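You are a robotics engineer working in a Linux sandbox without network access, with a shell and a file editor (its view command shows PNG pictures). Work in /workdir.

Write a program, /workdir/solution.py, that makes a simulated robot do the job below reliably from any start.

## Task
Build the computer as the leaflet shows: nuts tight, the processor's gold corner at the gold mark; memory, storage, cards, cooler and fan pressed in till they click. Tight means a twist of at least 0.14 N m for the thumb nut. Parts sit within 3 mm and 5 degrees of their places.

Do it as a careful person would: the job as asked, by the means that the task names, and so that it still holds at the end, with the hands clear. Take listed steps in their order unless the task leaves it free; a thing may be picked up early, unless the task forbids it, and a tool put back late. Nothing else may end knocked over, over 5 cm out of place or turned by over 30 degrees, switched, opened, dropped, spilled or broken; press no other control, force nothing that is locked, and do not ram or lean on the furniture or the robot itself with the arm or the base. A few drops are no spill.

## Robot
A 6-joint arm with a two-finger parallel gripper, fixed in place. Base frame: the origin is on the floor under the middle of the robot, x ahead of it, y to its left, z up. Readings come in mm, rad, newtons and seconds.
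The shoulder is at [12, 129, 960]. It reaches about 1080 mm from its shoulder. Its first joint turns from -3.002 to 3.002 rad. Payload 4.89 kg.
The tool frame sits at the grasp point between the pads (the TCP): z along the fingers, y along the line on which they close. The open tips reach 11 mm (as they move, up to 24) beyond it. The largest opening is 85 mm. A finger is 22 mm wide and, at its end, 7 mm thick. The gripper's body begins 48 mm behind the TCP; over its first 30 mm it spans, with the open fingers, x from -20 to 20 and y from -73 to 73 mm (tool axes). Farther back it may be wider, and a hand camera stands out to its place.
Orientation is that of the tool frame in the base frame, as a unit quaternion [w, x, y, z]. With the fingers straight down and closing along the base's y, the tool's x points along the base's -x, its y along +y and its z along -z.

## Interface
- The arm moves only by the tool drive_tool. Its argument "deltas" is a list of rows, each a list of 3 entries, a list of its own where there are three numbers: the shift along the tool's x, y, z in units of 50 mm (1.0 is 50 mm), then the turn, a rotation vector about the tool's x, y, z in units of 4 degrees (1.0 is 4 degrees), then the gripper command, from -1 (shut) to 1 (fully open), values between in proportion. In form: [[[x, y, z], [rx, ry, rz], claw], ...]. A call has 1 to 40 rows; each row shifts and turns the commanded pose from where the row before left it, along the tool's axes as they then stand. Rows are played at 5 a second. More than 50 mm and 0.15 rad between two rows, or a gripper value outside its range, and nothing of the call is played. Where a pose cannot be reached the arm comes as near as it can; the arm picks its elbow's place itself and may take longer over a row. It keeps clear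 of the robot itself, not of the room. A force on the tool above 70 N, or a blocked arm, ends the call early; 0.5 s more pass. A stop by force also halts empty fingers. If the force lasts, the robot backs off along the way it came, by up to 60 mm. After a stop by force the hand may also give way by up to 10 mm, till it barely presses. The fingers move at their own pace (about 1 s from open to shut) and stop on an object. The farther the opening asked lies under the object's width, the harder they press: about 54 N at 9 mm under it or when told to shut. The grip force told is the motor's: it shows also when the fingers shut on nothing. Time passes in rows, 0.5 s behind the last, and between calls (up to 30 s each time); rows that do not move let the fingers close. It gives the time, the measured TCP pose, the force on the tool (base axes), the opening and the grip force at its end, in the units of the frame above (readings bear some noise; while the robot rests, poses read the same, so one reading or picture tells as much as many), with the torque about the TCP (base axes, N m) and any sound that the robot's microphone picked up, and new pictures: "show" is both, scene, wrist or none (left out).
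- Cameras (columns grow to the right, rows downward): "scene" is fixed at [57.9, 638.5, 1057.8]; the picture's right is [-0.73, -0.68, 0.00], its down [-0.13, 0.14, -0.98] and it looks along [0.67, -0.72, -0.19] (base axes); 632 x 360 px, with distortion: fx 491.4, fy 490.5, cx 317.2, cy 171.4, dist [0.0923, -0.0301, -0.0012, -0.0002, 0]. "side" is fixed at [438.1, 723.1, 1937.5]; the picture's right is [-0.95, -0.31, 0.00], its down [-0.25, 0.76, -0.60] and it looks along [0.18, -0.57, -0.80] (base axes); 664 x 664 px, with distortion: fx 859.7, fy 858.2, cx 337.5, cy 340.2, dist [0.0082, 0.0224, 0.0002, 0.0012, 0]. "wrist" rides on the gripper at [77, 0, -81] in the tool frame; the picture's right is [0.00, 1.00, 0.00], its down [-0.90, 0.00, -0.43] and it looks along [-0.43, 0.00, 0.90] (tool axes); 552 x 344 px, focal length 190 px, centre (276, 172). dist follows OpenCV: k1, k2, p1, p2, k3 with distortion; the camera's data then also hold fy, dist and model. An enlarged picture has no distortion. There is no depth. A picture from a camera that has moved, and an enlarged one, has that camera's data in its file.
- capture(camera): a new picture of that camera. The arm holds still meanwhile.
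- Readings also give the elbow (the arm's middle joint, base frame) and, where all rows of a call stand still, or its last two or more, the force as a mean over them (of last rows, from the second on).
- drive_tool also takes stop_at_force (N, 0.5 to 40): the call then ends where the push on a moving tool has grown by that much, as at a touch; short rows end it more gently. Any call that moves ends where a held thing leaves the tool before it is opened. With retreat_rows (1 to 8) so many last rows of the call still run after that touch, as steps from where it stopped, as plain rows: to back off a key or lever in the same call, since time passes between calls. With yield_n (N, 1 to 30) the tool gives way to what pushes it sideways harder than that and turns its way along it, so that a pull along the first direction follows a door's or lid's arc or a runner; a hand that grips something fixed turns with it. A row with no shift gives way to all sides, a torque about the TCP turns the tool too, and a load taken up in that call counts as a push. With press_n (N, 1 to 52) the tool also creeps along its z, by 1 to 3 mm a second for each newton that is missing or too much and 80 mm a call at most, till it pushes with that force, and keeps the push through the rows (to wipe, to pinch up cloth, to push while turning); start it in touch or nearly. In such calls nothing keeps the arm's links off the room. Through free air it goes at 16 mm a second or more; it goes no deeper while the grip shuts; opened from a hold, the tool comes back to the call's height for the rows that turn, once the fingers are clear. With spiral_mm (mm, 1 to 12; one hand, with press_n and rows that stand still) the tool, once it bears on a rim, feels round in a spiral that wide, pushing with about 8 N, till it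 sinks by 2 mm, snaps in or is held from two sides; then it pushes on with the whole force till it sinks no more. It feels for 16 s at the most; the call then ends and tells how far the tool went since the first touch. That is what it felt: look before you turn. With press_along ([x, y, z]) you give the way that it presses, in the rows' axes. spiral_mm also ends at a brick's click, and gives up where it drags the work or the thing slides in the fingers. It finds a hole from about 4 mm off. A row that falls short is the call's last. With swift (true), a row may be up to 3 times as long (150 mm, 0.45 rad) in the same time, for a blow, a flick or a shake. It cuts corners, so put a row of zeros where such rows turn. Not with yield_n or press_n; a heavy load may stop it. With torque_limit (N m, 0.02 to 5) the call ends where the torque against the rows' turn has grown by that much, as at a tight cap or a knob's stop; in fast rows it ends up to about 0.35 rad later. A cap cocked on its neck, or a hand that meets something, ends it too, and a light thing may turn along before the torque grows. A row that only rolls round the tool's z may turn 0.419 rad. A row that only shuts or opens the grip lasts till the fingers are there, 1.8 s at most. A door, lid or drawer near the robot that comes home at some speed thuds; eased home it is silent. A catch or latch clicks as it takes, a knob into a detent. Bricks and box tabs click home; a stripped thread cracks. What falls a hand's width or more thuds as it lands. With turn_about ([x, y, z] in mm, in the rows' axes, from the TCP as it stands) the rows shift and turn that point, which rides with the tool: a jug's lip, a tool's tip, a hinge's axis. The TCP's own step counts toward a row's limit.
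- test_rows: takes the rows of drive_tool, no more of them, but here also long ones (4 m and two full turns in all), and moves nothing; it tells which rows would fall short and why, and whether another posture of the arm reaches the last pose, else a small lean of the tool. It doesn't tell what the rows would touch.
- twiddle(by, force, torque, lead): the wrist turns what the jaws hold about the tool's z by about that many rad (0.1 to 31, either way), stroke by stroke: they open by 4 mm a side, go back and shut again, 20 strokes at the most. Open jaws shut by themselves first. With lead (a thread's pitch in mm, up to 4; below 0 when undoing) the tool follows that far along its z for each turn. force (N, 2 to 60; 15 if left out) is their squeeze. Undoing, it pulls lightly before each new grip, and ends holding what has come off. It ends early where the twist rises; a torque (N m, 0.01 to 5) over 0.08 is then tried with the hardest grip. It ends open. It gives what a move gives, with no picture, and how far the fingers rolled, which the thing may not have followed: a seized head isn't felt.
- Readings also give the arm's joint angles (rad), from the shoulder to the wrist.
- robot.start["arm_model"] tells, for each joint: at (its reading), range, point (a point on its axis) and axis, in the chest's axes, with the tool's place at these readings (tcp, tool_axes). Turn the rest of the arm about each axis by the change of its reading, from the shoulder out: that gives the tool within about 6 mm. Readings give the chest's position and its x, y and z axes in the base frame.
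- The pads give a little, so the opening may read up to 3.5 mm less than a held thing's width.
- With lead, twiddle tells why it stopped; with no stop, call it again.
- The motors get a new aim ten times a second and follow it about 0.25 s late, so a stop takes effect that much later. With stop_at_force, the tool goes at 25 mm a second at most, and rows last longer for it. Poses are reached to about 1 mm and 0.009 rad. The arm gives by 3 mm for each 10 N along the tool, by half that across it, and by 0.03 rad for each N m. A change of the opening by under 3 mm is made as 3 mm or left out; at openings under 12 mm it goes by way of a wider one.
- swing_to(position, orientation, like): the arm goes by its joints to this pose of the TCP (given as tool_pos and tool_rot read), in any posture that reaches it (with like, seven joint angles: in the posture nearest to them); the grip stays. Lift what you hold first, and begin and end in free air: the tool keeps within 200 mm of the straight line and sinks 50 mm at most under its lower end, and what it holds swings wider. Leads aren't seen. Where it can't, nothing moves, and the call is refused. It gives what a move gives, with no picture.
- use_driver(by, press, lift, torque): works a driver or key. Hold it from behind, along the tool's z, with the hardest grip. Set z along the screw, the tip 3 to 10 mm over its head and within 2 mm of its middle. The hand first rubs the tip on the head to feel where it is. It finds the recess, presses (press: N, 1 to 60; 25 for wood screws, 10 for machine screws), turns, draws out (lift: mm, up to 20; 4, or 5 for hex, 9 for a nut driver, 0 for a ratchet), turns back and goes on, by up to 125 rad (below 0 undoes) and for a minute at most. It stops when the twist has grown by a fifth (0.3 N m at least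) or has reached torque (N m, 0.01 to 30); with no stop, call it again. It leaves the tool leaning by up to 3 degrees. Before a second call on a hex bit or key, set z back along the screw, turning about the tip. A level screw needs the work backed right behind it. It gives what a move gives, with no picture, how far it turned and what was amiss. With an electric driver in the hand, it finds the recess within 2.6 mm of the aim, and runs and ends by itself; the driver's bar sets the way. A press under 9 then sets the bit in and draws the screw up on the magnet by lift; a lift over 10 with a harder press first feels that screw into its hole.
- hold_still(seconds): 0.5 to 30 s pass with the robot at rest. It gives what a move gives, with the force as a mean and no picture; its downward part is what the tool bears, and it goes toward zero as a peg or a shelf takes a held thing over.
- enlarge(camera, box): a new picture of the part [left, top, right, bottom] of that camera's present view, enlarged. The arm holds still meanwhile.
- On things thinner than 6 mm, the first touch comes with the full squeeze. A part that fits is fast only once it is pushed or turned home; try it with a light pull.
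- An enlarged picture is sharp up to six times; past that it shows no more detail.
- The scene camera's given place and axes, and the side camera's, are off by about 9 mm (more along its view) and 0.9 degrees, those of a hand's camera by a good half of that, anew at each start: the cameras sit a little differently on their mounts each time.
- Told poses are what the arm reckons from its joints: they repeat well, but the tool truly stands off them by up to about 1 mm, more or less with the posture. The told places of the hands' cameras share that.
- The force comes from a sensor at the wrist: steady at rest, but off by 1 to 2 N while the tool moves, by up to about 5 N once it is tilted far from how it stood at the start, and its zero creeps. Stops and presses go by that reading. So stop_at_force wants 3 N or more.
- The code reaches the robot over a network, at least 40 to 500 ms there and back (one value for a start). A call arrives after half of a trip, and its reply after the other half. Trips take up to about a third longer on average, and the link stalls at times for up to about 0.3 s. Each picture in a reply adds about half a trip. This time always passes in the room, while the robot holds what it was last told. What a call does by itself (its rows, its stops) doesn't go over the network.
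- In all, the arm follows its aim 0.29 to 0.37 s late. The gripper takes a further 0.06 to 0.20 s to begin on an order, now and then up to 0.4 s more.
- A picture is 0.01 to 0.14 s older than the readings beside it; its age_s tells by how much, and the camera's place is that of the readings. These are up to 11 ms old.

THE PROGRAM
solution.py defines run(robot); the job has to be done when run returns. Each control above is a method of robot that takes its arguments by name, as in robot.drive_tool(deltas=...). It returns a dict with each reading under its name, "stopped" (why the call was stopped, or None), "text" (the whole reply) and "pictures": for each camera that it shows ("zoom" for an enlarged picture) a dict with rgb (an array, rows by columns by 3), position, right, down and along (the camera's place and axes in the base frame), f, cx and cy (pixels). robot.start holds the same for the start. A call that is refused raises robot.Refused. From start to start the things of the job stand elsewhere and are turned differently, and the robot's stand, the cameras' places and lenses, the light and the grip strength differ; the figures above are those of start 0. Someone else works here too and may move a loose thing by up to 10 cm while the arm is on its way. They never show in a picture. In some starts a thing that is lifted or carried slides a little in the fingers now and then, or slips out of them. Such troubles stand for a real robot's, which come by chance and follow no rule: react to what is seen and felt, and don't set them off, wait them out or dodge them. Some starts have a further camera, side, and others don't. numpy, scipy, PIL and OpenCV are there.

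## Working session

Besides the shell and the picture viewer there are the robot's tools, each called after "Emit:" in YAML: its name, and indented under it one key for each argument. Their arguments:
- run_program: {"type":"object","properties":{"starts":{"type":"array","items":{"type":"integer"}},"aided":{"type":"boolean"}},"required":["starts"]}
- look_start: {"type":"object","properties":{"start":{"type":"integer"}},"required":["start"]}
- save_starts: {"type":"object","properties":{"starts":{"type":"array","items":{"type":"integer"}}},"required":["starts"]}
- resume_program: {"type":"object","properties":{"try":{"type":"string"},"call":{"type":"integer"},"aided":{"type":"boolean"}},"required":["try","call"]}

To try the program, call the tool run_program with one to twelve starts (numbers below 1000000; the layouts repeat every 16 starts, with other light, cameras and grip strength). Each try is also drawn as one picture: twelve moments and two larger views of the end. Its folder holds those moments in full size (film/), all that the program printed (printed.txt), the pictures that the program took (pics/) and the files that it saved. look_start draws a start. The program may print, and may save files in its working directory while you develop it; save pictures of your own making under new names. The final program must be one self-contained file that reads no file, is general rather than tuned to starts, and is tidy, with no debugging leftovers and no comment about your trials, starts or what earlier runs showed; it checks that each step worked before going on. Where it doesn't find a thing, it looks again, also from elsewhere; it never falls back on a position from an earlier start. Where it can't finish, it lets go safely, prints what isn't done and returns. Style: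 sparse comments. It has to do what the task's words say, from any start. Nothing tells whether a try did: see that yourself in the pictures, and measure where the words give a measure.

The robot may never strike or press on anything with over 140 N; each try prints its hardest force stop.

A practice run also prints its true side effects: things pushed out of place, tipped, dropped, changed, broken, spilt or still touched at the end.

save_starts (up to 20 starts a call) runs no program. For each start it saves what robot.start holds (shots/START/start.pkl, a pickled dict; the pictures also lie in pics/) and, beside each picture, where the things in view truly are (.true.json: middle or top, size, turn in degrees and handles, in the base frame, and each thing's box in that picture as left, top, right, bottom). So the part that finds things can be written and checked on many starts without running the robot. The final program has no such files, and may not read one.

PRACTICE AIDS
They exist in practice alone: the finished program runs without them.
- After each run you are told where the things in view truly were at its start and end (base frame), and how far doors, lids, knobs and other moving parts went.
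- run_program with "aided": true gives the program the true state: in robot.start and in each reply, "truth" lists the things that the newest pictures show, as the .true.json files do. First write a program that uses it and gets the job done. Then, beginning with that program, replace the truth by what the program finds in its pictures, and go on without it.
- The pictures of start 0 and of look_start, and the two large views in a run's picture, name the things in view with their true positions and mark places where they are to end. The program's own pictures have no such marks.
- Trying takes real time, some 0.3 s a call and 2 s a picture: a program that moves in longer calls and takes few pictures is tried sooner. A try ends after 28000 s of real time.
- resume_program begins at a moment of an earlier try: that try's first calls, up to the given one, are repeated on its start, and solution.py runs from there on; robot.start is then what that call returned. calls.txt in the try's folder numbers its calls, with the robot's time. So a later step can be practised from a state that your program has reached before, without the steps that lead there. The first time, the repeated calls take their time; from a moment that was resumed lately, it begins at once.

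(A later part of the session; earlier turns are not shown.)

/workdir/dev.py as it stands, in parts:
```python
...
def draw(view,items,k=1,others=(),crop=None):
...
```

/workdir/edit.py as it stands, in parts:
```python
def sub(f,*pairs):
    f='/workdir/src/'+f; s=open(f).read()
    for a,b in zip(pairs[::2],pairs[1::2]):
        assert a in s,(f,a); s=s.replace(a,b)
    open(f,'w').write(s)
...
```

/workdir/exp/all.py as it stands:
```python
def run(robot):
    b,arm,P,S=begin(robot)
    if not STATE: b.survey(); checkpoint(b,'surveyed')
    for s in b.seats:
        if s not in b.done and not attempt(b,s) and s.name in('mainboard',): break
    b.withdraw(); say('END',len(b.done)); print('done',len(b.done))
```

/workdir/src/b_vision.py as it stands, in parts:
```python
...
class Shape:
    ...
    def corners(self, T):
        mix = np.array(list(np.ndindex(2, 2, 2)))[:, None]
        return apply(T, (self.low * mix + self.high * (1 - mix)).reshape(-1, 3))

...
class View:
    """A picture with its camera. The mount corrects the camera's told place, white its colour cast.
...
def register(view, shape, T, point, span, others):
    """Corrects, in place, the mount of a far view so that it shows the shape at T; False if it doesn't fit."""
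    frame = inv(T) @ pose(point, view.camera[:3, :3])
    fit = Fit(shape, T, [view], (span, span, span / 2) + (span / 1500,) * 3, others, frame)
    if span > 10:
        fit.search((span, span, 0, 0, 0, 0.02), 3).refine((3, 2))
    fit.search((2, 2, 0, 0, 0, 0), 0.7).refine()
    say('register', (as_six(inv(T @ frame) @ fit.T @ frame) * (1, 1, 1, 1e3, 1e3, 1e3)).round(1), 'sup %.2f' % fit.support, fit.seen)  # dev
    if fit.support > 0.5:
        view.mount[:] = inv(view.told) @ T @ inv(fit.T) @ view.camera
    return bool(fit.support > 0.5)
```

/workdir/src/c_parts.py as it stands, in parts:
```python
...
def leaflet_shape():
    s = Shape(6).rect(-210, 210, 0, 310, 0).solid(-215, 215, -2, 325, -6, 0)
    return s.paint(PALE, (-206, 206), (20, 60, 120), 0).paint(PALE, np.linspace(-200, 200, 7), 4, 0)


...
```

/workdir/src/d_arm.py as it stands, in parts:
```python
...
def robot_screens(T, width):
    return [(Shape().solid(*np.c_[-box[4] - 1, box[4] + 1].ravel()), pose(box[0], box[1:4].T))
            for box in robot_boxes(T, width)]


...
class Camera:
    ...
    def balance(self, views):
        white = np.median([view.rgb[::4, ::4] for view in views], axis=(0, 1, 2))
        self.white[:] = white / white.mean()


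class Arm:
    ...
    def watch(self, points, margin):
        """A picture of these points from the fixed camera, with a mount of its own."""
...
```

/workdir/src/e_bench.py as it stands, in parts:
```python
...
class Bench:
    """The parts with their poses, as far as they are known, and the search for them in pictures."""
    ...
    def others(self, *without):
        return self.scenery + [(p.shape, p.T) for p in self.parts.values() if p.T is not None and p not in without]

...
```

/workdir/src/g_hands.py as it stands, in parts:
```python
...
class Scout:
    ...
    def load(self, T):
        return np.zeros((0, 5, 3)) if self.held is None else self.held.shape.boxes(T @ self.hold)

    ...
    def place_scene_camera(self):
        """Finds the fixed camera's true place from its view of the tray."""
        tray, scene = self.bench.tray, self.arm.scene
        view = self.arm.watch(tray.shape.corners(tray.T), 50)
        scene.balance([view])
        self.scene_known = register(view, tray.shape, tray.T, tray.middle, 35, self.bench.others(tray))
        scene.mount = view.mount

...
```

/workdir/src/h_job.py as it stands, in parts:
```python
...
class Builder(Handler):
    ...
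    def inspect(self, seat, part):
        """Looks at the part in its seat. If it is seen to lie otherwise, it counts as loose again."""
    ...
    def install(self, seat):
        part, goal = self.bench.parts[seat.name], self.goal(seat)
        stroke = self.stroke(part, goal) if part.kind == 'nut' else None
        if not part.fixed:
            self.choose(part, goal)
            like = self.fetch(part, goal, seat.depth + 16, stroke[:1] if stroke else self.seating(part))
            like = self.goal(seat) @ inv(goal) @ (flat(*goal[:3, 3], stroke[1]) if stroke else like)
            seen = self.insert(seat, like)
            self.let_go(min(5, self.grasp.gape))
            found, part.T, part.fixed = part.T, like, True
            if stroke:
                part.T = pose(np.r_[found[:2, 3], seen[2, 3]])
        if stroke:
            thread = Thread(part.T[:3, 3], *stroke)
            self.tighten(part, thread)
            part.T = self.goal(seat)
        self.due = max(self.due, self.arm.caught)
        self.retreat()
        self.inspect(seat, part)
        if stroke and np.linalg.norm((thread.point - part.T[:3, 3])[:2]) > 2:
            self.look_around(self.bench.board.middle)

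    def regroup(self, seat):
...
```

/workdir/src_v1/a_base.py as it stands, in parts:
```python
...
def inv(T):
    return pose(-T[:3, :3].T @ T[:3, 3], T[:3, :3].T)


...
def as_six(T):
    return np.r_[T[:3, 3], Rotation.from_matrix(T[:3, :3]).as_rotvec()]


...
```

View /tmp/a.png

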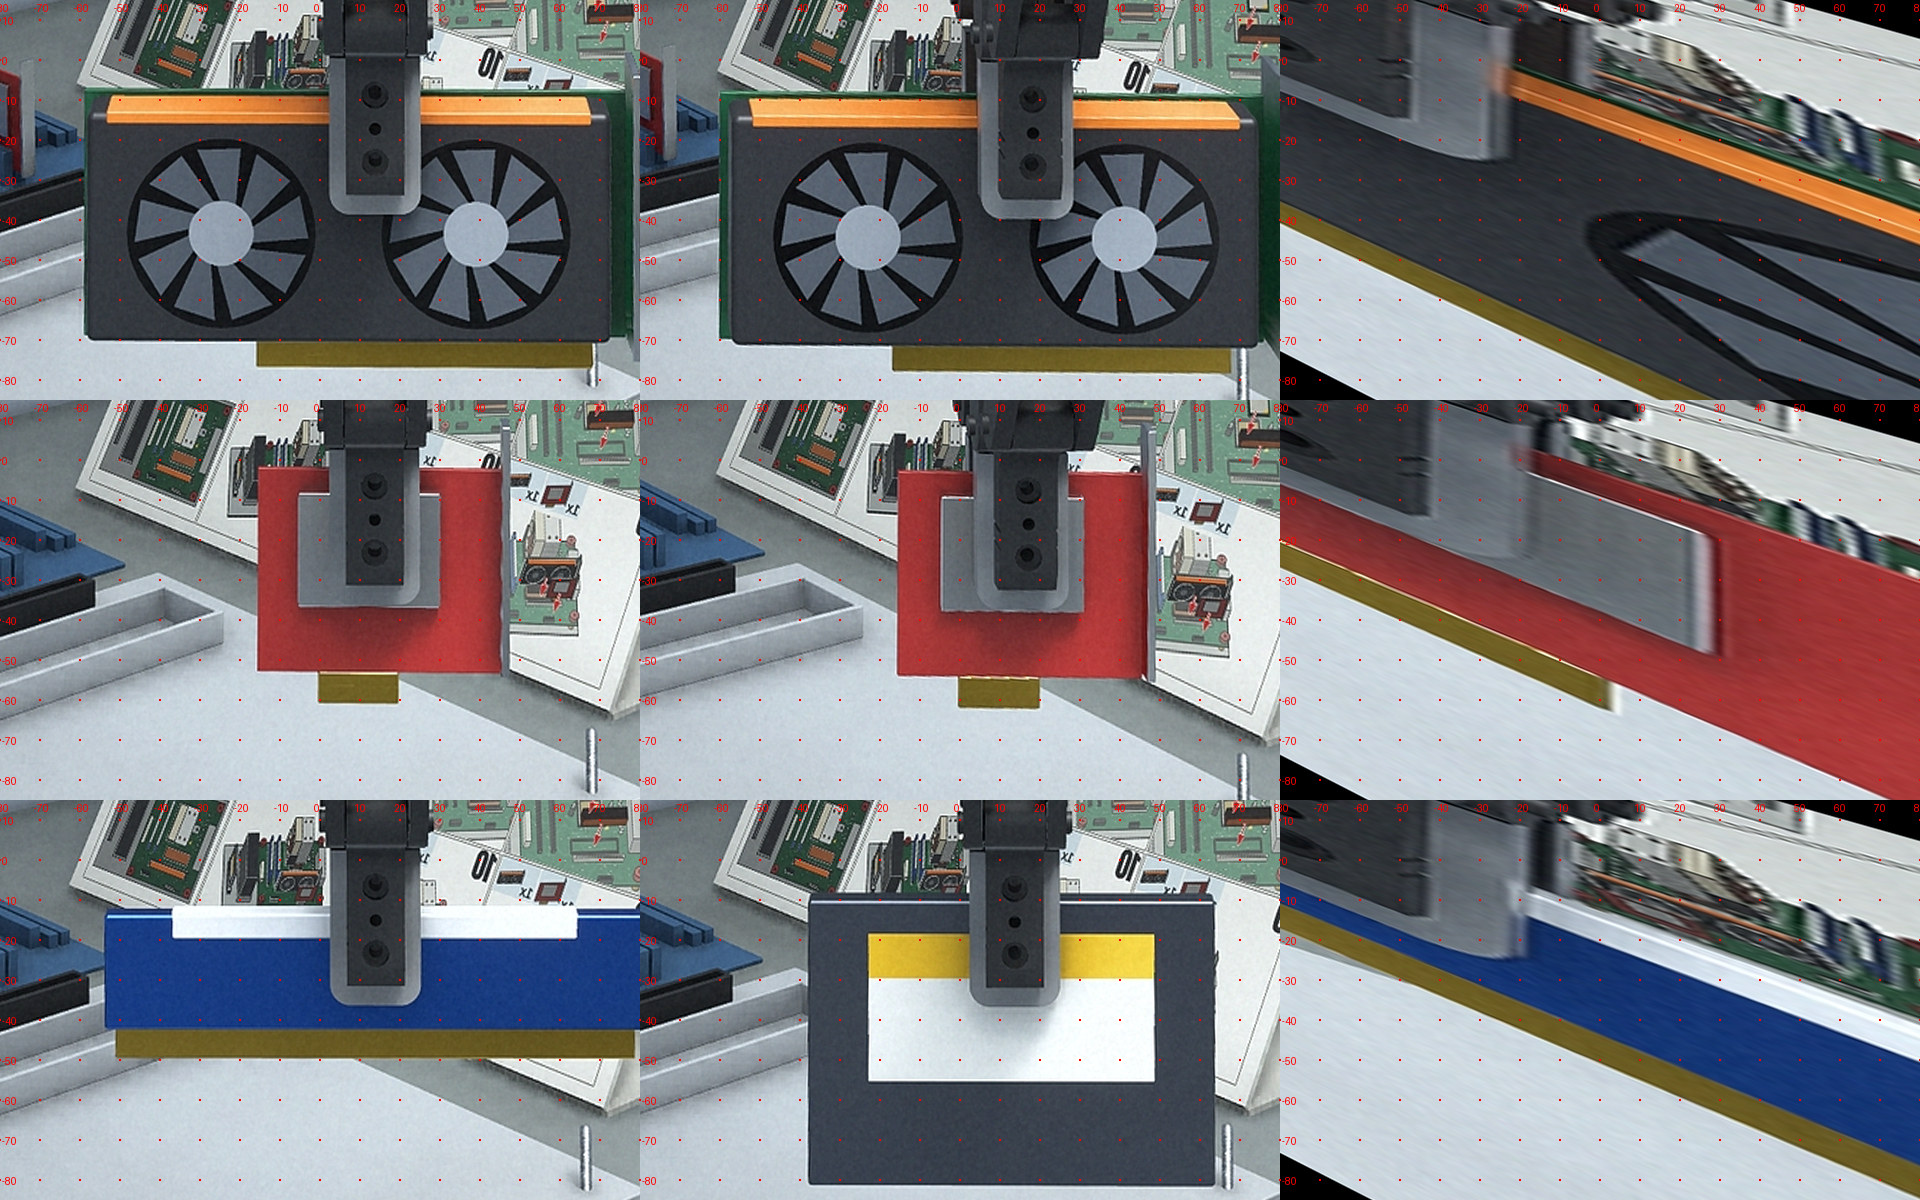

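```bash
cd /workdir; rm /tmp/a.png; python3 - <<'E'
from dev import *
import dev
dev.say=print
d=pickle.load(open('runs/020_start18/cp205.pkl','rb'))
bench=Bench()
for n,v in d['parts'].items():
    if n in bench.parts: bench.parts[n].T,bench.parts[n].fixed=v[:2]
bench.scenery=[(leaflet_shape(),d['leaflet'])]
ims=[]
mount=np.eye(4)
for k in (0,1):
    p=pickle.load(open('runs/021_start18/scene%d.pkl'%k,'rb'))['zoom']
    at=d['arm']['aim']
    v=View(p,at,robot_screens(at,25),mount.copy(),np.ones(3))
    t=time.time()
    if k==0: print(register(v,bench.tray.shape,bench.tray.T,bench.tray.middle,35,bench.others(bench.tray)))
    else: print(register(v,bench.board.shape,bench.board.T,bench.board.middle,2,bench.others(bench.board)))
    print(time.time()-t, as_six(v.mount)*(1,1,1,1e3,1e3,1e3)); mount=v.mount
    ims.append(draw(v,[(bench.tray.shape,bench.tray.T),(bench.board.shape,bench.board.T)],1.3))
Image.fromarray(np.vstack(ims)).save('/tmp/a.png')
E
```

```text
register [-14.8   8.9  14.9  -6.8 -31.2   0.3] sup 0.46 479
False
0.2093980312347412 [0. 0. 0. 0. 0. 0.]
register [-0.5 -2.6 -0.   1.1  0.2 -2.5] sup 0.37 723
False
0.14661955833435059 [0. 0. 0. 0. 0. 0.]
```

View /tmp/a.png

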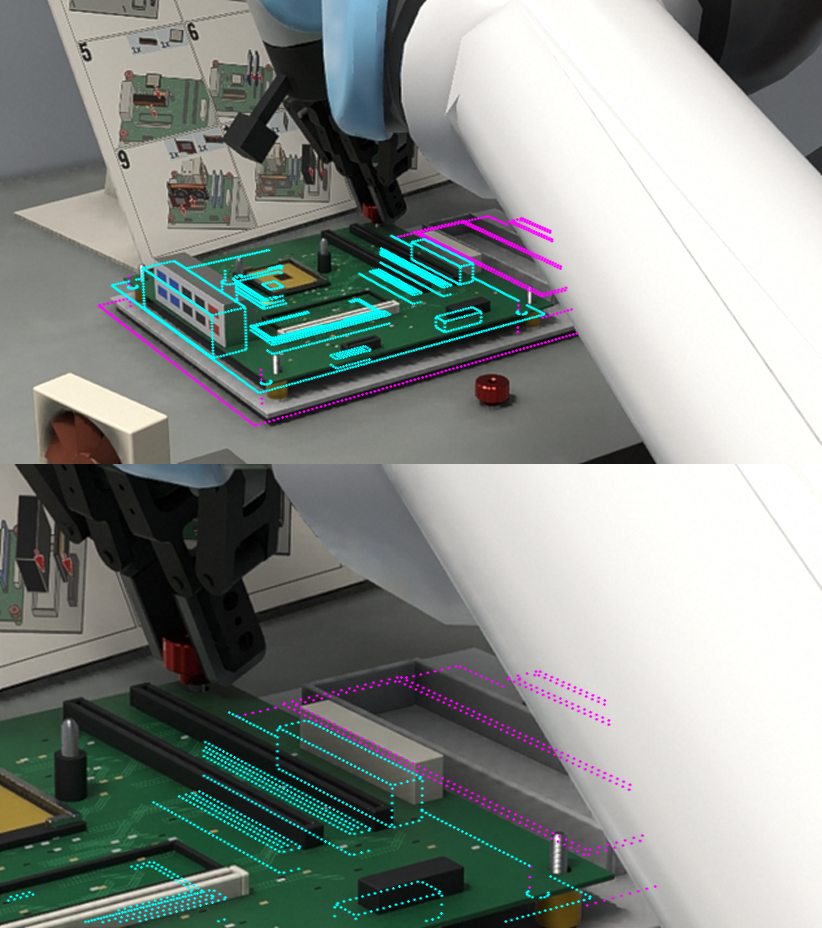

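```bash
cd /workdir; python3 - <<'E'
from dev import *
import dev
dev.say=print
d=pickle.load(open('runs/020_start18/cp205.pkl','rb'))
bench=Bench()
for n,v in d['parts'].items():
    if n in bench.parts: bench.parts[n].T,bench.parts[n].fixed=v[:2]
bench.scenery=[(leaflet_shape(),d['leaflet'])]
ims=[]
mount=np.eye(4)
for k in (0,1):
    p=pickle.load(open('runs/021_start18/scene%d.pkl'%k,'rb'))['zoom']
    at=d['arm']['aim']
    v=View(p,at,[],mount.copy(),np.ones(3))
    t=time.time()
    print(register(v,bench.board.shape,bench.board.T,bench.board.middle,(35,2)[k],bench.others(bench.board)))
    print(time.time()-t, as_six(v.mount)*(1,1,1,1e3,1e3,1e3)); mount=v.mount
    ims.append(draw(v,[(bench.tray.shape,bench.tray.T),(bench.board.shape,bench.board.T)],1.3))
Image.fromarray(np.vstack(ims)).save('/tmp/a.png')
E
```

```text
register [ 6.9 -5.9  7.8 -4.   2.7 -5.1] sup 0.80 2197
True
0.45479536056518555 [-3.61 10.69 -7.84  4.   -2.67  5.13]
register [-0.3 -0.  -0.3 -0.4  1.5  1. ] sup 0.94 1280
True
0.15097379684448242 [-1.69 11.11 -7.44  4.42 -4.19  4.16]
```

View /tmp/a.png

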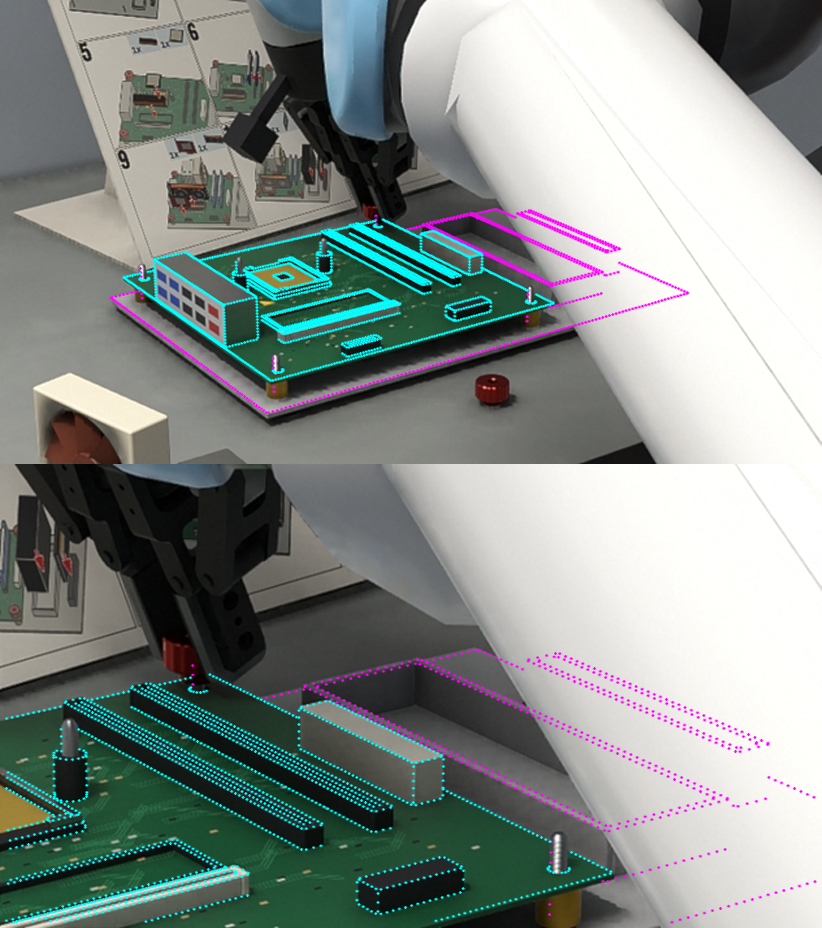

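```bash
cd /workdir; python3 - <<'E'
from edit import sub
sub('src/g_hands.py','''        """Finds the fixed camera's true place from its view of the tray."""
        tray, scene = self.bench.tray, self.arm.scene
        view = self.arm.watch(tray.shape.corners(tray.T), 50)
        scene.balance([view])
        self.scene_known = register(view, tray.shape, tray.T, tray.middle, 35, self.bench.others(tray))
''','''        """Finds the fixed camera's true place from its view of the work."""
        bench, scene = self.bench, self.arm.scene
        work = bench.board if bench.board.fixed else bench.tray
        view = self.arm.watch(work.shape.corners(work.T), 50)
        scene.balance([view])
        self.scene_known |= register(view, work.shape, work.T, work.middle, 35, bench.others(work))
''')
sub('src/b_vision.py','''    if fit.support > 0.5:
        view.mount[:] = inv(view.told) @ T @ inv(fit.T) @ view.camera
    return bool(fit.support > 0.5)''','''    fits = bool(fit.support > 0.6 and fit.seen > 40)
    if fits:
        view.mount[:] = inv(view.told) @ T @ inv(fit.T) @ view.camera
    return fits''')
sub('src/h_job.py','''        self.inspect(seat, part)
        if stroke''','''        self.inspect(seat, part)
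        if part is self.bench.board or not self.scene_known:
            self.place_scene_camera()
        if stroke''')
E
./mk.sh exp/all.py
```

```text
Traceback (most recent call last):
  File "<stdin>", line 2, in <module>
  File "/workdir/edit.py", line 2, in sub
    f='/workdir/src/'+f; s=open(f).read()
                           ~~~~^^^
FileNotFoundError: [Errno 2] No such file or directory: '/workdir/src/src/g_hands.py'
```

Emit:
run_program:
  starts: [32,34,36,37,38,39,41,42,43,44,45,47]
  aided: true

```text
start 32: the program ran to its end; ended at 3156 s after 1979 calls; force stops 0; side effects: none; picture: runs/022_start32/film.png
truly, at the start (base frame, mm): mainboard middle [851.0, 225.0, 756.0], turned -84.0 degrees; spacer middle [683.0, 170.0, 747.0], turned 102.0 degrees; spacer middle [683.0, 39.0, 747.0], turned -178.0 degrees; spacer middle [617.0, -120.0, 747.0], turned -132.0 degrees; spacer middle [641.0, -188.0, 747.0], turned 131.0 degrees; processor middle [652.0, 125.0, 754.0], turned -90.0 degrees; power supply middle [701.0, -425.0, 781.0], turned 13.0 degrees; drive middle [875.0, -455.0, 778.0], turned 0.0 degrees; thumb nut middle [665.0, -42.0, 747.0], turned -45.0 degrees; thumb nut middle [674.0, -130.0, 747.0], turned 15.0 degrees; thumb nut middle [657.0, -231.0, 747.0], turned -87.0 degrees; thumb nut middle [612.0, -261.0, 747.0], turned -29.0 degrees; storage module middle [609.0, -459.0, 747.0], turned -92.0 degrees; memory stick middle [789.0, -415.0, 761.0], turned 0.0 degrees; memory stick middle [829.0, -415.0, 761.0], turned 0.0 degrees; cooler middle [653.0, 321.0, 782.0], turned -112.0 degrees
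truly, at the end (base frame, mm): mainboard middle [821.0, -55.0, 780.0], turned -90.0 degrees; spacer middle [914.0, 44.0, 757.0], turned 63.0 degrees; spacer middle [726.0, 44.0, 757.0], turned -177.0 degrees; spacer middle [915.0, -153.0, 757.0], turned -111.0 degrees; spacer middle [726.0, -154.0, 757.0], turned 133.0 degrees; processor middle [856.0, -35.0, 771.0], turned -90.0 degrees; power supply middle [822.0, -208.0, 791.0], turned 90.0 degrees; drive middle [822.0, -263.0, 785.0], turned 90.0 degrees; thumb nut middle [726.0, 44.0, 773.0], turned 103.0 degrees; thumb nut middle [727.0, -154.0, 773.0], turned 163.0 degrees; thumb nut middle [915.0, -153.0, 773.0], turned 59.0 degrees; thumb nut middle [914.0, 45.0, 773.0], turned 130.0 degrees; storage module middle [790.0, -30.0, 773.0], turned -90.0 degrees; memory stick middle [848.0, -92.0, 774.0], turned -90.0 degrees; memory stick middle [847.0, -116.0, 779.0], turned 91.0 degrees; cooler middle [653.0, 321.0, 782.0], turned -112.0 degrees
FAILED memory stick 1 Failed('memory stick 1: found no way to grip it')
FAILED memory stick 2 Failed('memory stick 2: found no way to grip it')
FAILED cooler Failed('cooler: the arm was stopped on its way')
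FAILED fan Failed('fan: the arm was stopped on its way')
FAILED network card Failed('network card: found no way to grip it')
done 14

start 34: the program ran to its end; ended at 3481 s after 1601 calls; force stops 5, the hardest at 142 N; side effects: none; picture: runs/022_start34/film.png
truly, at the start (base frame, mm): mainboard middle [887.0, 130.0, 756.0], turned -91.0 degrees; spacer middle [728.0, -35.0, 747.0], turned 127.0 degrees; spacer middle [654.0, -155.0, 747.0], turned 111.0 degrees; spacer middle [780.0, -430.0, 747.0], turned -91.0 degrees; spacer middle [725.0, -87.0, 747.0], turned -125.0 degrees; processor middle [702.0, 25.0, 754.0], turned -90.0 degrees; power supply middle [767.0, -541.0, 781.0], turned 22.0 degrees; drive middle [925.0, -555.0, 778.0], turned 0.0 degrees; thumb nut middle [730.0, -367.0, 747.0], turned -3.0 degrees; thumb nut middle [709.0, -171.0, 747.0], turned 168.0 degrees; thumb nut middle [704.0, -295.0, 747.0], turned 114.0 degrees; thumb nut middle [730.0, -430.0, 747.0], turned -87.0 degrees; storage module middle [670.0, -594.0, 747.0], turned -51.0 degrees; memory stick middle [839.0, -515.0, 761.0], turned 0.0 degrees; memory stick middle [879.0, -515.0, 761.0], turned 0.0 degrees; cooler middle [687.0, 196.0, 782.0], turned 99.0 degrees
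truly, at the end (base frame, mm): mainboard middle [890.0, -156.0, 780.0], turned -93.0 degrees; spacer middle [802.0, -51.0, 757.0], turned 136.0 degrees; spacer middle [791.0, -249.0, 757.0], turned 101.0 degrees; spacer middle [978.0, -260.0, 757.0], turned -35.0 degrees; spacer middle [990.0, -63.0, 757.0], turned -116.0 degrees; processor middle [926.0, -138.0, 771.0], turned -93.0 degrees; power supply middle [882.0, -308.0, 791.0], turned 86.0 degrees; drive middle [925.0, -530.0, 778.0], turned 0.0 degrees; thumb nut middle [978.0, -260.0, 773.0], turned 70.0 degrees; thumb nut middle [802.0, -51.0, 773.0], turned -36.0 degrees; thumb nut middle [791.0, -249.0, 773.0], turned -111.0 degrees; thumb nut middle [990.0, -62.0, 773.0], turned 77.0 degrees; storage module middle [861.0, -129.0, 773.0], turned -93.0 degrees; memory stick middle [901.0, -227.0, 776.0], turned 109.0 degrees; memory stick middle [905.0, -254.0, 783.0], turned 177.0 degrees; cooler middle [926.0, -141.0, 827.0], turned -93.0 degrees
FAILED processor Failed('processor: it slipped from the fingers')
FAILED memory stick 1 Failed('memory stick 1: found no way to grip it')
FAILED memory stick 2 Failed('memory stick 2: found no way to grip it')
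FAILED graphics card Failed('graphics card: found no way to grip it')
FAILED drive Failed('drive: found no way to grip it')
done 14

start 36: the program ran to its end; ended at 3760 s after 1870 calls; force stops 2, the hardest at 90 N; side effects: none; picture: runs/022_start36/film.png
truly, at the start (base frame, mm): mainboard middle [917.0, 259.0, 756.0], turned -93.0 degrees; spacer middle [668.0, 33.0, 747.0], turned -122.0 degrees; spacer middle [1018.0, 26.0, 747.0], turned -126.0 degrees; spacer middle [752.0, -268.0, 747.0], turned 91.0 degrees; spacer middle [707.0, 117.0, 747.0], turned 154.0 degrees; processor middle [702.0, 175.0, 754.0], turned -90.0 degrees; power supply middle [779.0, -369.0, 781.0], turned 3.0 degrees; drive middle [925.0, -405.0, 778.0], turned 0.0 degrees; thumb nut middle [678.0, -20.0, 747.0], turned 154.0 degrees; thumb nut middle [725.0, -100.0, 747.0], turned -153.0 degrees; thumb nut middle [708.0, -219.0, 747.0], turned 134.0 degrees; thumb nut middle [640.0, -188.0, 747.0], turned 179.0 degrees; storage module middle [697.0, -374.0, 747.0], turned -74.0 degrees; memory stick middle [839.0, -365.0, 761.0], turned 0.0 degrees; memory stick middle [879.0, -365.0, 761.0], turned 0.0 degrees; cooler middle [702.0, 377.0, 782.0], turned -57.0 degrees
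truly, at the end (base frame, mm): mainboard middle [893.0, -28.0, 780.0], turned -110.0 degrees; spacer middle [1016.0, 33.0, 757.0], turned -145.0 degrees; spacer middle [948.0, -153.0, 757.0], turned -158.0 degrees; spacer middle [771.0, -87.0, 757.0], turned 145.0 degrees; spacer middle [839.0, 98.0, 757.0], turned 132.0 degrees; processor middle [933.0, -21.0, 771.0], turned -110.0 degrees; power supply middle [802.0, 300.0, 781.0], turned 90.0 degrees; drive middle [895.0, -205.0, 769.0], turned 93.0 degrees; thumb nut middle [840.0, 98.0, 773.0], turned -87.0 degrees; thumb nut middle [771.0, -88.0, 773.0], turned -26.0 degrees; thumb nut middle [948.0, -153.0, 773.0], turned -106.0 degrees; thumb nut middle [1016.0, 33.0, 773.0], turned -39.0 degrees; storage module middle [873.0, 6.0, 773.0], turned -110.0 degrees; memory stick middle [839.0, -365.0, 761.0], turned 0.0 degrees; memory stick middle [892.0, -107.0, 784.0], turned 70.0 degrees; cooler middle [937.0, -27.0, 827.0], turned -120.0 degrees
FAILED memory stick 1 Failed('memory stick 1: it could not be gripped')
FAILED network card Failed('network card: found no way to grip it')
FAILED graphics card Failed('graphics card: found no way to grip it')
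FAILED drive Failed('drive: found no way to grip it')
FAILED power supply Failed('power supply: it would not go in')
done 14

start 37: the program ran to its end; ended at 3465 s after 1735 calls; force stops 1, the hardest at 72 N; side effects: none; picture: runs/022_start37/film.png
truly, at the start (base frame, mm): mainboard middle [795.0, 224.0, 756.0], turned -178.0 degrees; spacer middle [868.0, -128.0, 747.0], turned 163.0 degrees; spacer middle [527.0, -166.0, 747.0], turned -37.0 degrees; spacer middle [535.0, -66.0, 747.0], turned 18.0 degrees; spacer middle [575.0, -276.0, 747.0], turned 103.0 degrees; processor middle [552.0, 75.0, 754.0], turned -90.0 degrees; power supply middle [635.0, -432.0, 781.0], turned 0.0 degrees; drive middle [775.0, -505.0, 778.0], turned 0.0 degrees; thumb nut middle [550.0, -110.0, 747.0], turned -146.0 degrees; thumb nut middle [538.0, -208.0, 747.0], turned -114.0 degrees; thumb nut middle [546.0, -357.0, 747.0], turned 174.0 degrees; thumb nut middle [525.0, -433.0, 747.0], turned -131.0 degrees; storage module middle [557.0, -556.0, 747.0], turned 155.0 degrees; memory stick middle [689.0, -465.0, 761.0], turned 0.0 degrees; memory stick middle [729.0, -465.0, 761.0], turned 0.0 degrees; cooler middle [513.0, 170.0, 782.0], turned 96.0 degrees
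truly, at the end (base frame, mm): mainboard middle [722.0, -105.0, 780.0], turned -90.0 degrees; spacer middle [815.0, -204.0, 757.0], turned 147.0 degrees; spacer middle [815.0, -6.0, 757.0], turned -17.0 degrees; spacer middle [626.0, -7.0, 757.0], turned 28.0 degrees; spacer middle [627.0, -204.0, 757.0], turned 115.0 degrees; processor middle [757.0, -85.0, 771.0], turned -90.0 degrees; power supply middle [722.0, -258.0, 791.0], turned 90.0 degrees; drive middle [721.0, -313.0, 785.0], turned 90.0 degrees; thumb nut middle [627.0, -6.0, 773.0], turned 14.0 degrees; thumb nut middle [627.0, -204.0, 773.0], turned 23.0 degrees; thumb nut middle [815.0, -204.0, 773.0], turned -13.0 degrees; thumb nut middle [815.0, -6.0, 773.0], turned 55.0 degrees; storage module middle [690.0, -80.0, 773.0], turned 90.0 degrees; memory stick middle [750.0, -142.0, 774.0], turned -90.0 degrees; memory stick middle [744.0, -178.0, 776.0], turned -39.0 degrees; cooler middle [579.0, -383.0, 793.0], turned -90.0 degrees
FAILED memory stick 1 Failed('memory stick 1: found no way to grip it')
FAILED memory stick 2 Failed('memory stick 2: a move was refused: row 2 steps farther than a row can; 
FAILED fan Failed('fan: it was not found')
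FAILED network card Failed('network card: found no way to grip it')
done 15

start 38: the program ran to its end; ended at 4238 s after 2125 calls; force stops 3, the hardest at 118 N; side effects: none; picture: runs/022_start38/film.png
truly, at the start (base frame, mm): mainboard middle [937.0, 210.0, 756.0], turned -90.0 degrees; spacer middle [799.0, 191.0, 747.0], turned -5.0 degrees; spacer middle [698.0, 190.0, 747.0], turned 21.0 degrees; spacer middle [752.0, 65.0, 747.0], turned -132.0 degrees; spacer middle [785.0, -2.0, 747.0], turned 1.0 degrees; processor middle [752.0, 125.0, 754.0], turned -90.0 degrees; power supply middle [815.0, -406.0, 781.0], turned 11.0 degrees; drive middle [975.0, -455.0, 778.0], turned 0.0 degrees; thumb nut middle [743.0, -74.0, 747.0], turned 138.0 degrees; thumb nut middle [738.0, -138.0, 747.0], turned 52.0 degrees; thumb nut middle [779.0, -200.0, 747.0], turned -175.0 degrees; thumb nut middle [739.0, -217.0, 747.0], turned 162.0 degrees; storage module middle [723.0, -532.0, 747.0], turned 13.0 degrees; memory stick middle [889.0, -415.0, 761.0], turned 0.0 degrees; memory stick middle [929.0, -415.0, 761.0], turned 0.0 degrees; cooler middle [745.0, 275.0, 782.0], turned -177.0 degrees
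truly, at the end (base frame, mm): mainboard middle [918.0, -55.0, 780.0], turned -91.0 degrees; spacer middle [1010.0, -155.0, 757.0], turned -89.0 degrees; spacer middle [1012.0, 43.0, 757.0], turned -4.0 degrees; spacer middle [822.0, -152.0, 757.0], turned -160.0 degrees; spacer middle [824.0, 45.0, 757.0], turned 8.0 degrees; processor middle [953.0, -36.0, 771.0], turned -91.0 degrees; power supply middle [916.0, -208.0, 791.0], turned 89.0 degrees; drive middle [914.0, -263.0, 785.0], turned 89.0 degrees; thumb nut middle [825.0, 45.0, 773.0], turned -84.0 degrees; thumb nut middle [1010.0, -155.0, 773.0], turned 88.0 degrees; thumb nut middle [822.0, -153.0, 773.0], turned -40.0 degrees; thumb nut middle [1013.0, 43.0, 773.0], turned -132.0 degrees; storage module middle [887.0, -30.0, 773.0], turned 89.0 degrees; memory stick middle [944.0, -94.0, 774.0], turned -91.0 degrees; memory stick middle [943.0, -129.0, 792.0], turned 90.0 degrees; cooler middle [953.0, -39.0, 827.0], turned -91.0 degrees
FAILED memory stick 1 Failed('memory stick 1: found no way to grip it')
FAILED memory stick 2 Failed('memory stick 2: found no way to grip it')
FAILED network card Failed('network card: found no way to grip it')
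done 16

start 39: the program ran to its end; ended at 3759 s after 2260 calls; force stops 0; side effects: none; picture: runs/022_start39/film.png
truly, at the start (base frame, mm): mainboard middle [763.0, 260.0, 756.0], turned 163.0 degrees; spacer middle [564.0, 53.0, 747.0], turned 68.0 degrees; spacer middle [583.0, -56.0, 747.0], turned 33.0 degrees; spacer middle [504.0, 180.0, 747.0], turned -150.0 degrees; spacer middle [560.0, -289.0, 747.0], turned 36.0 degrees; processor middle [552.0, 125.0, 754.0], turned -90.0 degrees; power supply middle [580.0, -421.0, 781.0], turned -50.0 degrees; drive middle [775.0, -455.0, 778.0], turned 0.0 degrees; thumb nut middle [539.0, -51.0, 747.0], turned 113.0 degrees; thumb nut middle [568.0, -173.0, 747.0], turned 74.0 degrees; thumb nut middle [604.0, -311.0, 747.0], turned -118.0 degrees; thumb nut middle [510.0, -310.0, 747.0], turned 62.0 degrees; storage module middle [512.0, -127.0, 747.0], turned 71.0 degrees; memory stick middle [689.0, -415.0, 761.0], turned 0.0 degrees; memory stick middle [729.0, -415.0, 761.0], turned 0.0 degrees; cooler middle [537.0, 278.0, 782.0], turned 75.0 degrees
truly, at the end (base frame, mm): mainboard middle [717.0, -54.0, 780.0], turned -89.0 degrees; spacer middle [621.0, 44.0, 757.0], turned 63.0 degrees; spacer middle [623.0, -153.0, 757.0], turned 36.0 degrees; spacer middle [809.0, 47.0, 757.0], turned -162.0 degrees; spacer middle [811.0, -151.0, 757.0], turned 45.0 degrees; processor middle [752.0, -33.0, 771.0], turned -89.0 degrees; power supply middle [719.0, -206.0, 791.0], turned 91.0 degrees; drive middle [719.0, -262.0, 785.0], turned 91.0 degrees; thumb nut middle [621.0, 44.0, 773.0], turned -95.0 degrees; thumb nut middle [623.0, -154.0, 773.0], turned -131.0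 degrees; thumb nut middle [811.0, -151.0, 773.0], turned 52.0 degrees; thumb nut middle [809.0, 47.0, 773.0], turned -114.0 degrees; storage module middle [688.0, -29.0, 776.0], turned 91.0 degrees; memory stick middle [743.0, -103.0, 784.0], turned 91.0 degrees; memory stick middle [744.0, -128.0, 784.0], turned 91.0 degrees; cooler middle [751.0, -37.0, 827.0], turned -89.0 degrees
FAILED network card Failed('network card: found no way to grip it')
done 18

start 41: the program ran to its end; ended at 2625 s after 1551 calls; force stops 0; side effects: none; picture: runs/022_start41/film.png
truly, at the start (base frame, mm): mainboard middle [859.0, 116.0, 756.0], turned 11.0 degrees; spacer middle [581.0, -52.0, 747.0], turned 68.0 degrees; spacer middle [623.0, -345.0, 747.0], turned 46.0 degrees; spacer middle [683.0, 109.0, 747.0], turned -27.0 degrees; spacer middle [639.0, -401.0, 747.0], turned -62.0 degrees; processor middle [652.0, 25.0, 754.0], turned -90.0 degrees; power supply middle [707.0, -530.0, 781.0], turned 0.0 degrees; drive middle [875.0, -555.0, 778.0], turned 0.0 degrees; thumb nut middle [629.0, -143.0, 747.0], turned -173.0 degrees; thumb nut middle [594.0, -249.0, 747.0], turned -174.0 degrees; thumb nut middle [639.0, -270.0, 747.0], turned -128.0 degrees; thumb nut middle [679.0, -327.0, 747.0], turned 152.0 degrees; storage module middle [630.0, -566.0, 747.0], turned -79.0 degrees; memory stick middle [789.0, -515.0, 761.0], turned 0.0 degrees; memory stick middle [829.0, -515.0, 761.0], turned 0.0 degrees; cooler middle [662.0, 199.0, 793.0], turned -84.0 degrees
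truly, at the end (base frame, mm): mainboard middle [822.0, -155.0, 780.0], turned -90.0 degrees; spacer middle [916.0, -57.0, 757.0], turned 70.0 degrees; spacer middle [915.0, -254.0, 757.0], turned 69.0 degrees; spacer middle [728.0, -57.0, 757.0], turned -20.0 degrees; spacer middle [728.0, -254.0, 757.0], turned -39.0 degrees; processor middle [858.0, -135.0, 771.0], turned -90.0 degrees; power supply middle [823.0, -308.0, 791.0], turned 90.0 degrees; drive middle [822.0, -363.0, 785.0], turned 90.0 degrees; thumb nut middle [728.0, -56.0, 773.0], turned -16.0 degrees; thumb nut middle [916.0, -56.0, 773.0], turned -9.0 degrees; thumb nut middle [916.0, -254.0, 773.0], turned 15.0 degrees; thumb nut middle [728.0, -254.0, 773.0], turned -62.0 degrees; storage module middle [791.0, -130.0, 773.0], turned -90.0 degrees; memory stick middle [850.0, -193.0, 774.0], turned -90.0 degrees; memory stick middle [848.0, -230.0, 784.0], turned 90.0 degrees; cooler middle [857.0, -139.0, 827.0], turned -90.0 degrees
FAILED memory stick 1 Failed('memory stick 1: found no way to grip it')
FAILED network card Failed('network card: found no way to grip it')
FAILED graphics card Failed('graphics card: found no way to grip it')
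done 16

start 42: the program ran to its end; ended at 2405 s after 1255 calls; force stops 2, the hardest at 70 N; side effects: none; picture: runs/022_start42/film.png
truly, at the start (base frame, mm): mainboard middle [760.0, 324.0, 756.0], turned 101.0 degrees; spacer middle [482.0, 328.0, 747.0], turned 73.0 degrees; spacer middle [549.0, -58.0, 747.0], turned 31.0 degrees; spacer middle [510.0, -350.0, 747.0], turned 158.0 degrees; spacer middle [564.0, 45.0, 747.0], turned 25.0 degrees; processor middle [552.0, 175.0, 754.0], turned -90.0 degrees; power supply middle [606.0, -382.0, 781.0], turned -3.0 degrees; drive middle [775.0, -405.0, 778.0], turned 0.0 degrees; thumb nut middle [547.0, -180.0, 747.0], turned -179.0 degrees; thumb nut middle [505.0, -60.0, 747.0], turned -81.0 degrees; thumb nut middle [556.0, -115.0, 747.0], turned -116.0 degrees; thumb nut middle [616.0, -262.0, 747.0], turned 152.0 degrees; storage module middle [518.0, -452.0, 747.0], turned 76.0 degrees; memory stick middle [689.0, -365.0, 761.0], turned 0.0 degrees; memory stick middle [729.0, -365.0, 761.0], turned 0.0 degrees; cooler middle [564.0, 369.0, 782.0], turned -166.0 degrees
truly, at the end (base frame, mm): mainboard middle [719.0, -4.0, 780.0], turned -89.0 degrees; spacer middle [813.0, 97.0, 757.0], turned 61.0 degrees; spacer middle [627.0, -104.0, 757.0], turned 23.0 degrees; spacer middle [815.0, -102.0, 757.0], turned -156.0 degrees; spacer middle [625.0, 94.0, 757.0], turned 22.0 degrees; processor middle [754.0, 16.0, 771.0], turned -89.0 degrees; power supply middle [722.0, -156.0, 791.0], turned 91.0 degrees; drive middle [722.0, -211.0, 785.0], turned 91.0 degrees; thumb nut middle [813.0, 97.0, 773.0], turned -19.0 degrees; thumb nut middle [625.0, 94.0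, 773.0], turned 64.0 degrees; thumb nut middle [627.0, -104.0, 773.0], turned 31.0 degrees; thumb nut middle [815.0, -101.0, 773.0], turned -13.0 degrees; storage module middle [688.0, 20.0, 773.0], turned 91.0 degrees; memory stick middle [747.0, -41.0, 774.0], turned -89.0 degrees; memory stick middle [746.0, -79.0, 785.0], turned 91.0 degrees; cooler middle [754.0, 13.0, 827.0], turned -89.0 degrees
FAILED memory stick 1 Failed('memory stick 1: found no way to grip it')
FAILED network card Failed('network card: found no way to grip it')
FAILED graphics card Failed('graphics card: found no way to grip it')
done 16

start 43: the program ran to its end; ended at 3784 s after 1915 calls; force stops 0; side effects: none; picture: runs/022_start43/film.png
truly, at the start (base frame, mm): mainboard middle [846.0, 139.0, 756.0], turned -89.0 degrees; spacer middle [550.0, -95.0, 747.0], turned -166.0 degrees; spacer middle [503.0, -106.0, 747.0], turned -56.0 degrees; spacer middle [539.0, -458.0, 747.0], turned 163.0 degrees; spacer middle [496.0, -412.0, 747.0], turned 101.0 degrees; processor middle [552.0, 25.0, 754.0], turned -90.0 degrees; power supply middle [615.0, -476.0, 781.0], turned -1.0 degrees; drive middle [775.0, -555.0, 778.0], turned 0.0 degrees; thumb nut middle [536.0, -179.0, 747.0], turned 106.0 degrees; thumb nut middle [564.0, -266.0, 747.0], turned -126.0 degrees; thumb nut middle [503.0, -271.0, 747.0], turned 147.0 degrees; thumb nut middle [578.0, -369.0, 747.0], turned 98.0 degrees; storage module middle [534.0, -622.0, 747.0], turned 52.0 degrees; memory stick middle [689.0, -515.0, 761.0], turned 0.0 degrees; memory stick middle [729.0, -515.0, 761.0], turned 0.0 degrees; cooler middle [659.0, 185.0, 782.0], turned 156.0 degrees
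truly, at the end (base frame, mm): mainboard middle [720.0, -154.0, 780.0], turned -89.0 degrees; spacer middle [624.0, -56.0, 757.0], turned -144.0 degrees; spacer middle [627.0, -253.0, 757.0], turned -45.0 degrees; spacer middle [814.0, -252.0, 757.0], turned 146.0 degrees; spacer middle [813.0, -54.0, 757.0], turned 142.0 degrees; processor middle [754.0, -134.0, 771.0], turned -89.0 degrees; power supply middle [721.0, -307.0, 791.0], turned 91.0 degrees; drive middle [775.0, -555.0, 778.0], turned 0.0 degrees; thumb nut middle [625.0, -56.0, 773.0], turned -110.0 degrees; thumb nut middle [627.0, -254.0, 773.0], turned 18.0 degrees; thumb nut middle [813.0, -54.0, 773.0], turned -54.0 degrees; thumb nut middle [815.0, -252.0, 773.0], turned -114.0 degrees; storage module middle [688.0, -130.0, 773.0], turned 91.0 degrees; memory stick middle [746.0, -204.0, 784.0], turned 90.0 degrees; memory stick middle [771.0, -249.0, 784.0], turned -180.0 degrees; cooler middle [754.0, -137.0, 827.0], turned -89.0 degrees
FAILED memory stick 2 Failed('memory stick 2: found no way to grip it')
FAILED fan Failed('fan: it slipped from the fingers')
FAILED network card Failed('network card: found no way to grip it')
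FAILED graphics card Failed('graphics card: it was not found')
FAILED drive Failed('drive: found no way to grip it')
done 14

start 44: the program ran to its end; ended at 4144 s after 2152 calls; force stops 0; side effects: none; picture: runs/022_start44/film.png
truly, at the start (base frame, mm): mainboard middle [738.0, -246.0, 756.0], turned 50.0 degrees; spacer middle [461.0, -165.0, 747.0], turned -10.0 degrees; spacer middle [370.0, -332.0, 747.0], turned 128.0 degrees; spacer middle [299.0, -600.0, 747.0], turned 167.0 degrees; spacer middle [268.0, -383.0, 747.0], turned 68.0 degrees; processor middle [514.0, -196.0, 754.0], turned -135.0 degrees; power supply middle [115.0, -607.0, 781.0], turned -42.0 degrees; drive middle [262.0, -764.0, 778.0], turned -45.0 degrees; thumb nut middle [299.0, -416.0, 747.0], turned 16.0 degrees; thumb nut middle [237.0, -502.0, 747.0], turned 113.0 degrees; thumb nut middle [229.0, -452.0, 747.0], turned -138.0 degrees; thumb nut middle [219.0, -548.0, 747.0], turned 9.0 degrees; storage module middle [208.0, -821.0, 747.0], turned 139.0 degrees; memory stick middle [229.0, -674.0, 761.0], turned -45.0 degrees; memory stick middle [257.0, -702.0, 761.0], turned -45.0 degrees; cooler middle [662.0, -44.0, 782.0], turned 155.0 degrees
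truly, at the end (base frame, mm): mainboard middle [506.0, -443.0, 780.0], turned -135.0 degrees; spacer middle [644.0, -439.0, 757.0], turned -31.0 degrees; spacer middle [509.0, -306.0, 757.0], turned 146.0 degrees; spacer middle [503.0, -579.0, 757.0], turned -114.0 degrees; spacer middle [370.0, -446.0, 757.0], turned 78.0 degrees; processor middle [545.0, -453.0, 771.0], turned -135.0 degrees; power supply middle [399.0, -551.0, 791.0], turned 45.0 degrees; drive middle [360.0, -591.0, 785.0], turned 45.0 degrees; thumb nut middle [510.0, -306.0, 773.0], turned -166.0 degrees; thumb nut middle [504.0, -579.0, 773.0], turned -80.0 degrees; thumb nut middle [370.0, -447.0, 773.0], turned 20.0 degrees; thumb nut middle [643.0, -439.0, 773.0], turned -125.0 degrees; storage module middle [208.0, -821.0, 747.0], turned 139.0 degrees; memory stick middle [499.0, -487.0, 775.0], turned -135.0 degrees; memory stick middle [482.0, -504.0, 779.0], turned 42.0 degrees; cooler middle [661.0, -339.0, 793.0], turned 45.0 degrees
FAILED storage module Failed('storage module: found no way to grip it')
FAILED memory stick 1 Failed('memory stick 1: found no way to grip it')
FAILED memory stick 2 Failed('memory stick 2: found no way to grip it')
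FAILED fan Failed('fan: found no way to grip it')
FAILED network card Failed('network card: found no way to grip it')
FAILED graphics card Failed('graphics card: it was not found')
done 13

start 45: the program ran to its end; ended at 2516 s after 1037 calls; force stops 1, the hardest at 175 N; side effects: none; picture: runs/022_start45/film.png
truly, at the start (base frame, mm): mainboard middle [924.0, 149.0, 756.0], turned -95.0 degrees; spacer middle [837.0, 338.0, 747.0], turned -152.0 degrees; spacer middle [661.0, 23.0, 747.0], turned 68.0 degrees; spacer middle [653.0, -390.0, 747.0], turned 37.0 degrees; spacer middle [721.0, 14.0, 747.0], turned -35.0 degrees; processor middle [702.0, 75.0, 754.0], turned -90.0 degrees; power supply middle [756.0, -489.0, 781.0], turned 3.0 degrees; drive middle [925.0, -505.0, 778.0], turned 0.0 degrees; thumb nut middle [706.0, -169.0, 747.0], turned 115.0 degrees; thumb nut middle [728.0, -364.0, 747.0], turned 85.0 degrees; thumb nut middle [705.0, -236.0, 747.0], turned -136.0 degrees; thumb nut middle [646.0, -305.0, 747.0], turned -98.0 degrees; storage module middle [685.0, -499.0, 747.0], turned -73.0 degrees; memory stick middle [839.0, -465.0, 761.0], turned 0.0 degrees; memory stick middle [879.0, -465.0, 761.0], turned 0.0 degrees; cooler middle [685.0, 314.0, 782.0], turned 171.0 degrees
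truly, at the end (base frame, mm): mainboard middle [871.0, -105.0, 780.0], turned -90.0 degrees; spacer middle [965.0, -6.0, 757.0], turned 180.0 degrees; spacer middle [966.0, -204.0, 757.0], turned 51.0 degrees; spacer middle [777.0, -204.0, 757.0], turned 45.0 degrees; spacer middle [777.0, -6.0, 757.0], turned -42.0 degrees; processor middle [702.0, 75.0, 754.0], turned -90.0 degrees; power supply middle [872.0, -258.0, 791.0], turned 90.0 degrees; drive middle [871.0, -313.0, 785.0], turned 90.0 degrees; thumb nut middle [777.0, -6.0, 773.0], turned -102.0 degrees; thumb nut middle [965.0, -204.0, 773.0], turned 148.0 degrees; thumb nut middle [777.0, -204.0, 773.0], turned 2.0 degrees; thumb nut middle [965.0, -6.0, 773.0], turned 54.0 degrees; storage module middle [822.0, 85.0, 751.0], turned -65.0 degrees; memory stick middle [897.0, -155.0, 784.0], turned 90.0 degrees; memory stick middle [862.0, -463.0, 753.0], turned 0.0 degrees; cooler middle [906.0, -89.0, 827.0], turned -90.0 degrees
FAILED storage module ValueError('Non-positive determinant (left-handed or null coordinate frame) in r
FAILED processor ValueError('Non-positive determinant (left-handed or null coordinate frame) in r
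FAILED memory stick 2 Failed('memory stick 2: found no way to grip it')
FAILED fan ValueError('Non-positive determinant (left-handed or null coordinate frame) in r
FAILED network card ValueError('Non-positive determinant (left-handed or null coordinate frame) in r
FAILED graphics card ValueError('Non-positive determinant (left-handed or null coordinate frame) in r
done 13

start 47: the program ran to its end; ended at 4002 s after 2333 calls; force stops 0; side effects: none; picture: runs/022_start47/film.png
truly, at the start (base frame, mm): mainboard middle [833.0, 211.0, 756.0], turned -86.0 degrees; spacer middle [618.0, 60.0, 747.0], turned -176.0 degrees; spacer middle [586.0, 168.0, 747.0], turned 136.0 degrees; spacer middle [632.0, 104.0, 747.0], turned -87.0 degrees; spacer middle [678.0, 39.0, 747.0], turned -164.0 degrees; processor middle [552.0, 75.0, 754.0], turned -90.0 degrees; power supply middle [605.0, -561.0, 781.0], turned 6.0 degrees; drive middle [775.0, -505.0, 778.0], turned 0.0 degrees; thumb nut middle [557.0, -87.0, 747.0], turned -124.0 degrees; thumb nut middle [548.0, -297.0, 747.0], turned -88.0 degrees; thumb nut middle [564.0, -346.0, 747.0], turned 39.0 degrees; thumb nut middle [518.0, -350.0, 747.0], turned -7.0 degrees; storage module middle [581.0, -419.0, 747.0], turned -136.0 degrees; memory stick middle [689.0, -465.0, 761.0], turned 0.0 degrees; memory stick middle [729.0, -465.0, 761.0], turned 0.0 degrees; cooler middle [520.0, 308.0, 782.0], turned -11.0 degrees
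truly, at the end (base frame, mm): mainboard middle [718.0, -104.0, 780.0], turned -89.0 degrees; spacer middle [622.0, -7.0, 757.0], turned -121.0 degrees; spacer middle [810.0, -3.0, 757.0], turned 132.0 degrees; spacer middle [813.0, -201.0, 757.0], turned -110.0 degrees; spacer middle [625.0, -204.0, 757.0], turned -129.0 degrees; processor middle [752.0, -83.0, 771.0], turned -89.0 degrees; power supply middle [605.0, -561.0, 781.0], turned 6.0 degrees; drive middle [721.0, -311.0, 785.0], turned 91.0 degrees; thumb nut middle [622.0, -6.0, 773.0], turned 20.0 degrees; thumb nut middle [625.0, -204.0, 773.0], turned 61.0 degrees; thumb nut middle [813.0, -201.0, 773.0], turned -160.0 degrees; thumb nut middle [810.0, -3.0, 773.0], turned -178.0 degrees; storage module middle [687.0, -79.0, 773.0], turned -89.0 degrees; memory stick middle [743.0, -143.0, 775.0], turned -89.0 degrees; memory stick middle [742.0, -175.0, 776.0], turned -89.0 degrees; cooler middle [486.0, 3.0, 763.0], turned 158.0 degrees
FAILED memory stick 1 Failed('memory stick 1: found no way to grip it')
FAILED memory stick 2 Failed('memory stick 2: found no way to grip it')
FAILED fan Failed('fan: it would not go in')
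FAILED network card Failed('network card: found no way to grip it')
FAILED power supply Failed('power supply: found no free way')
done 14
```

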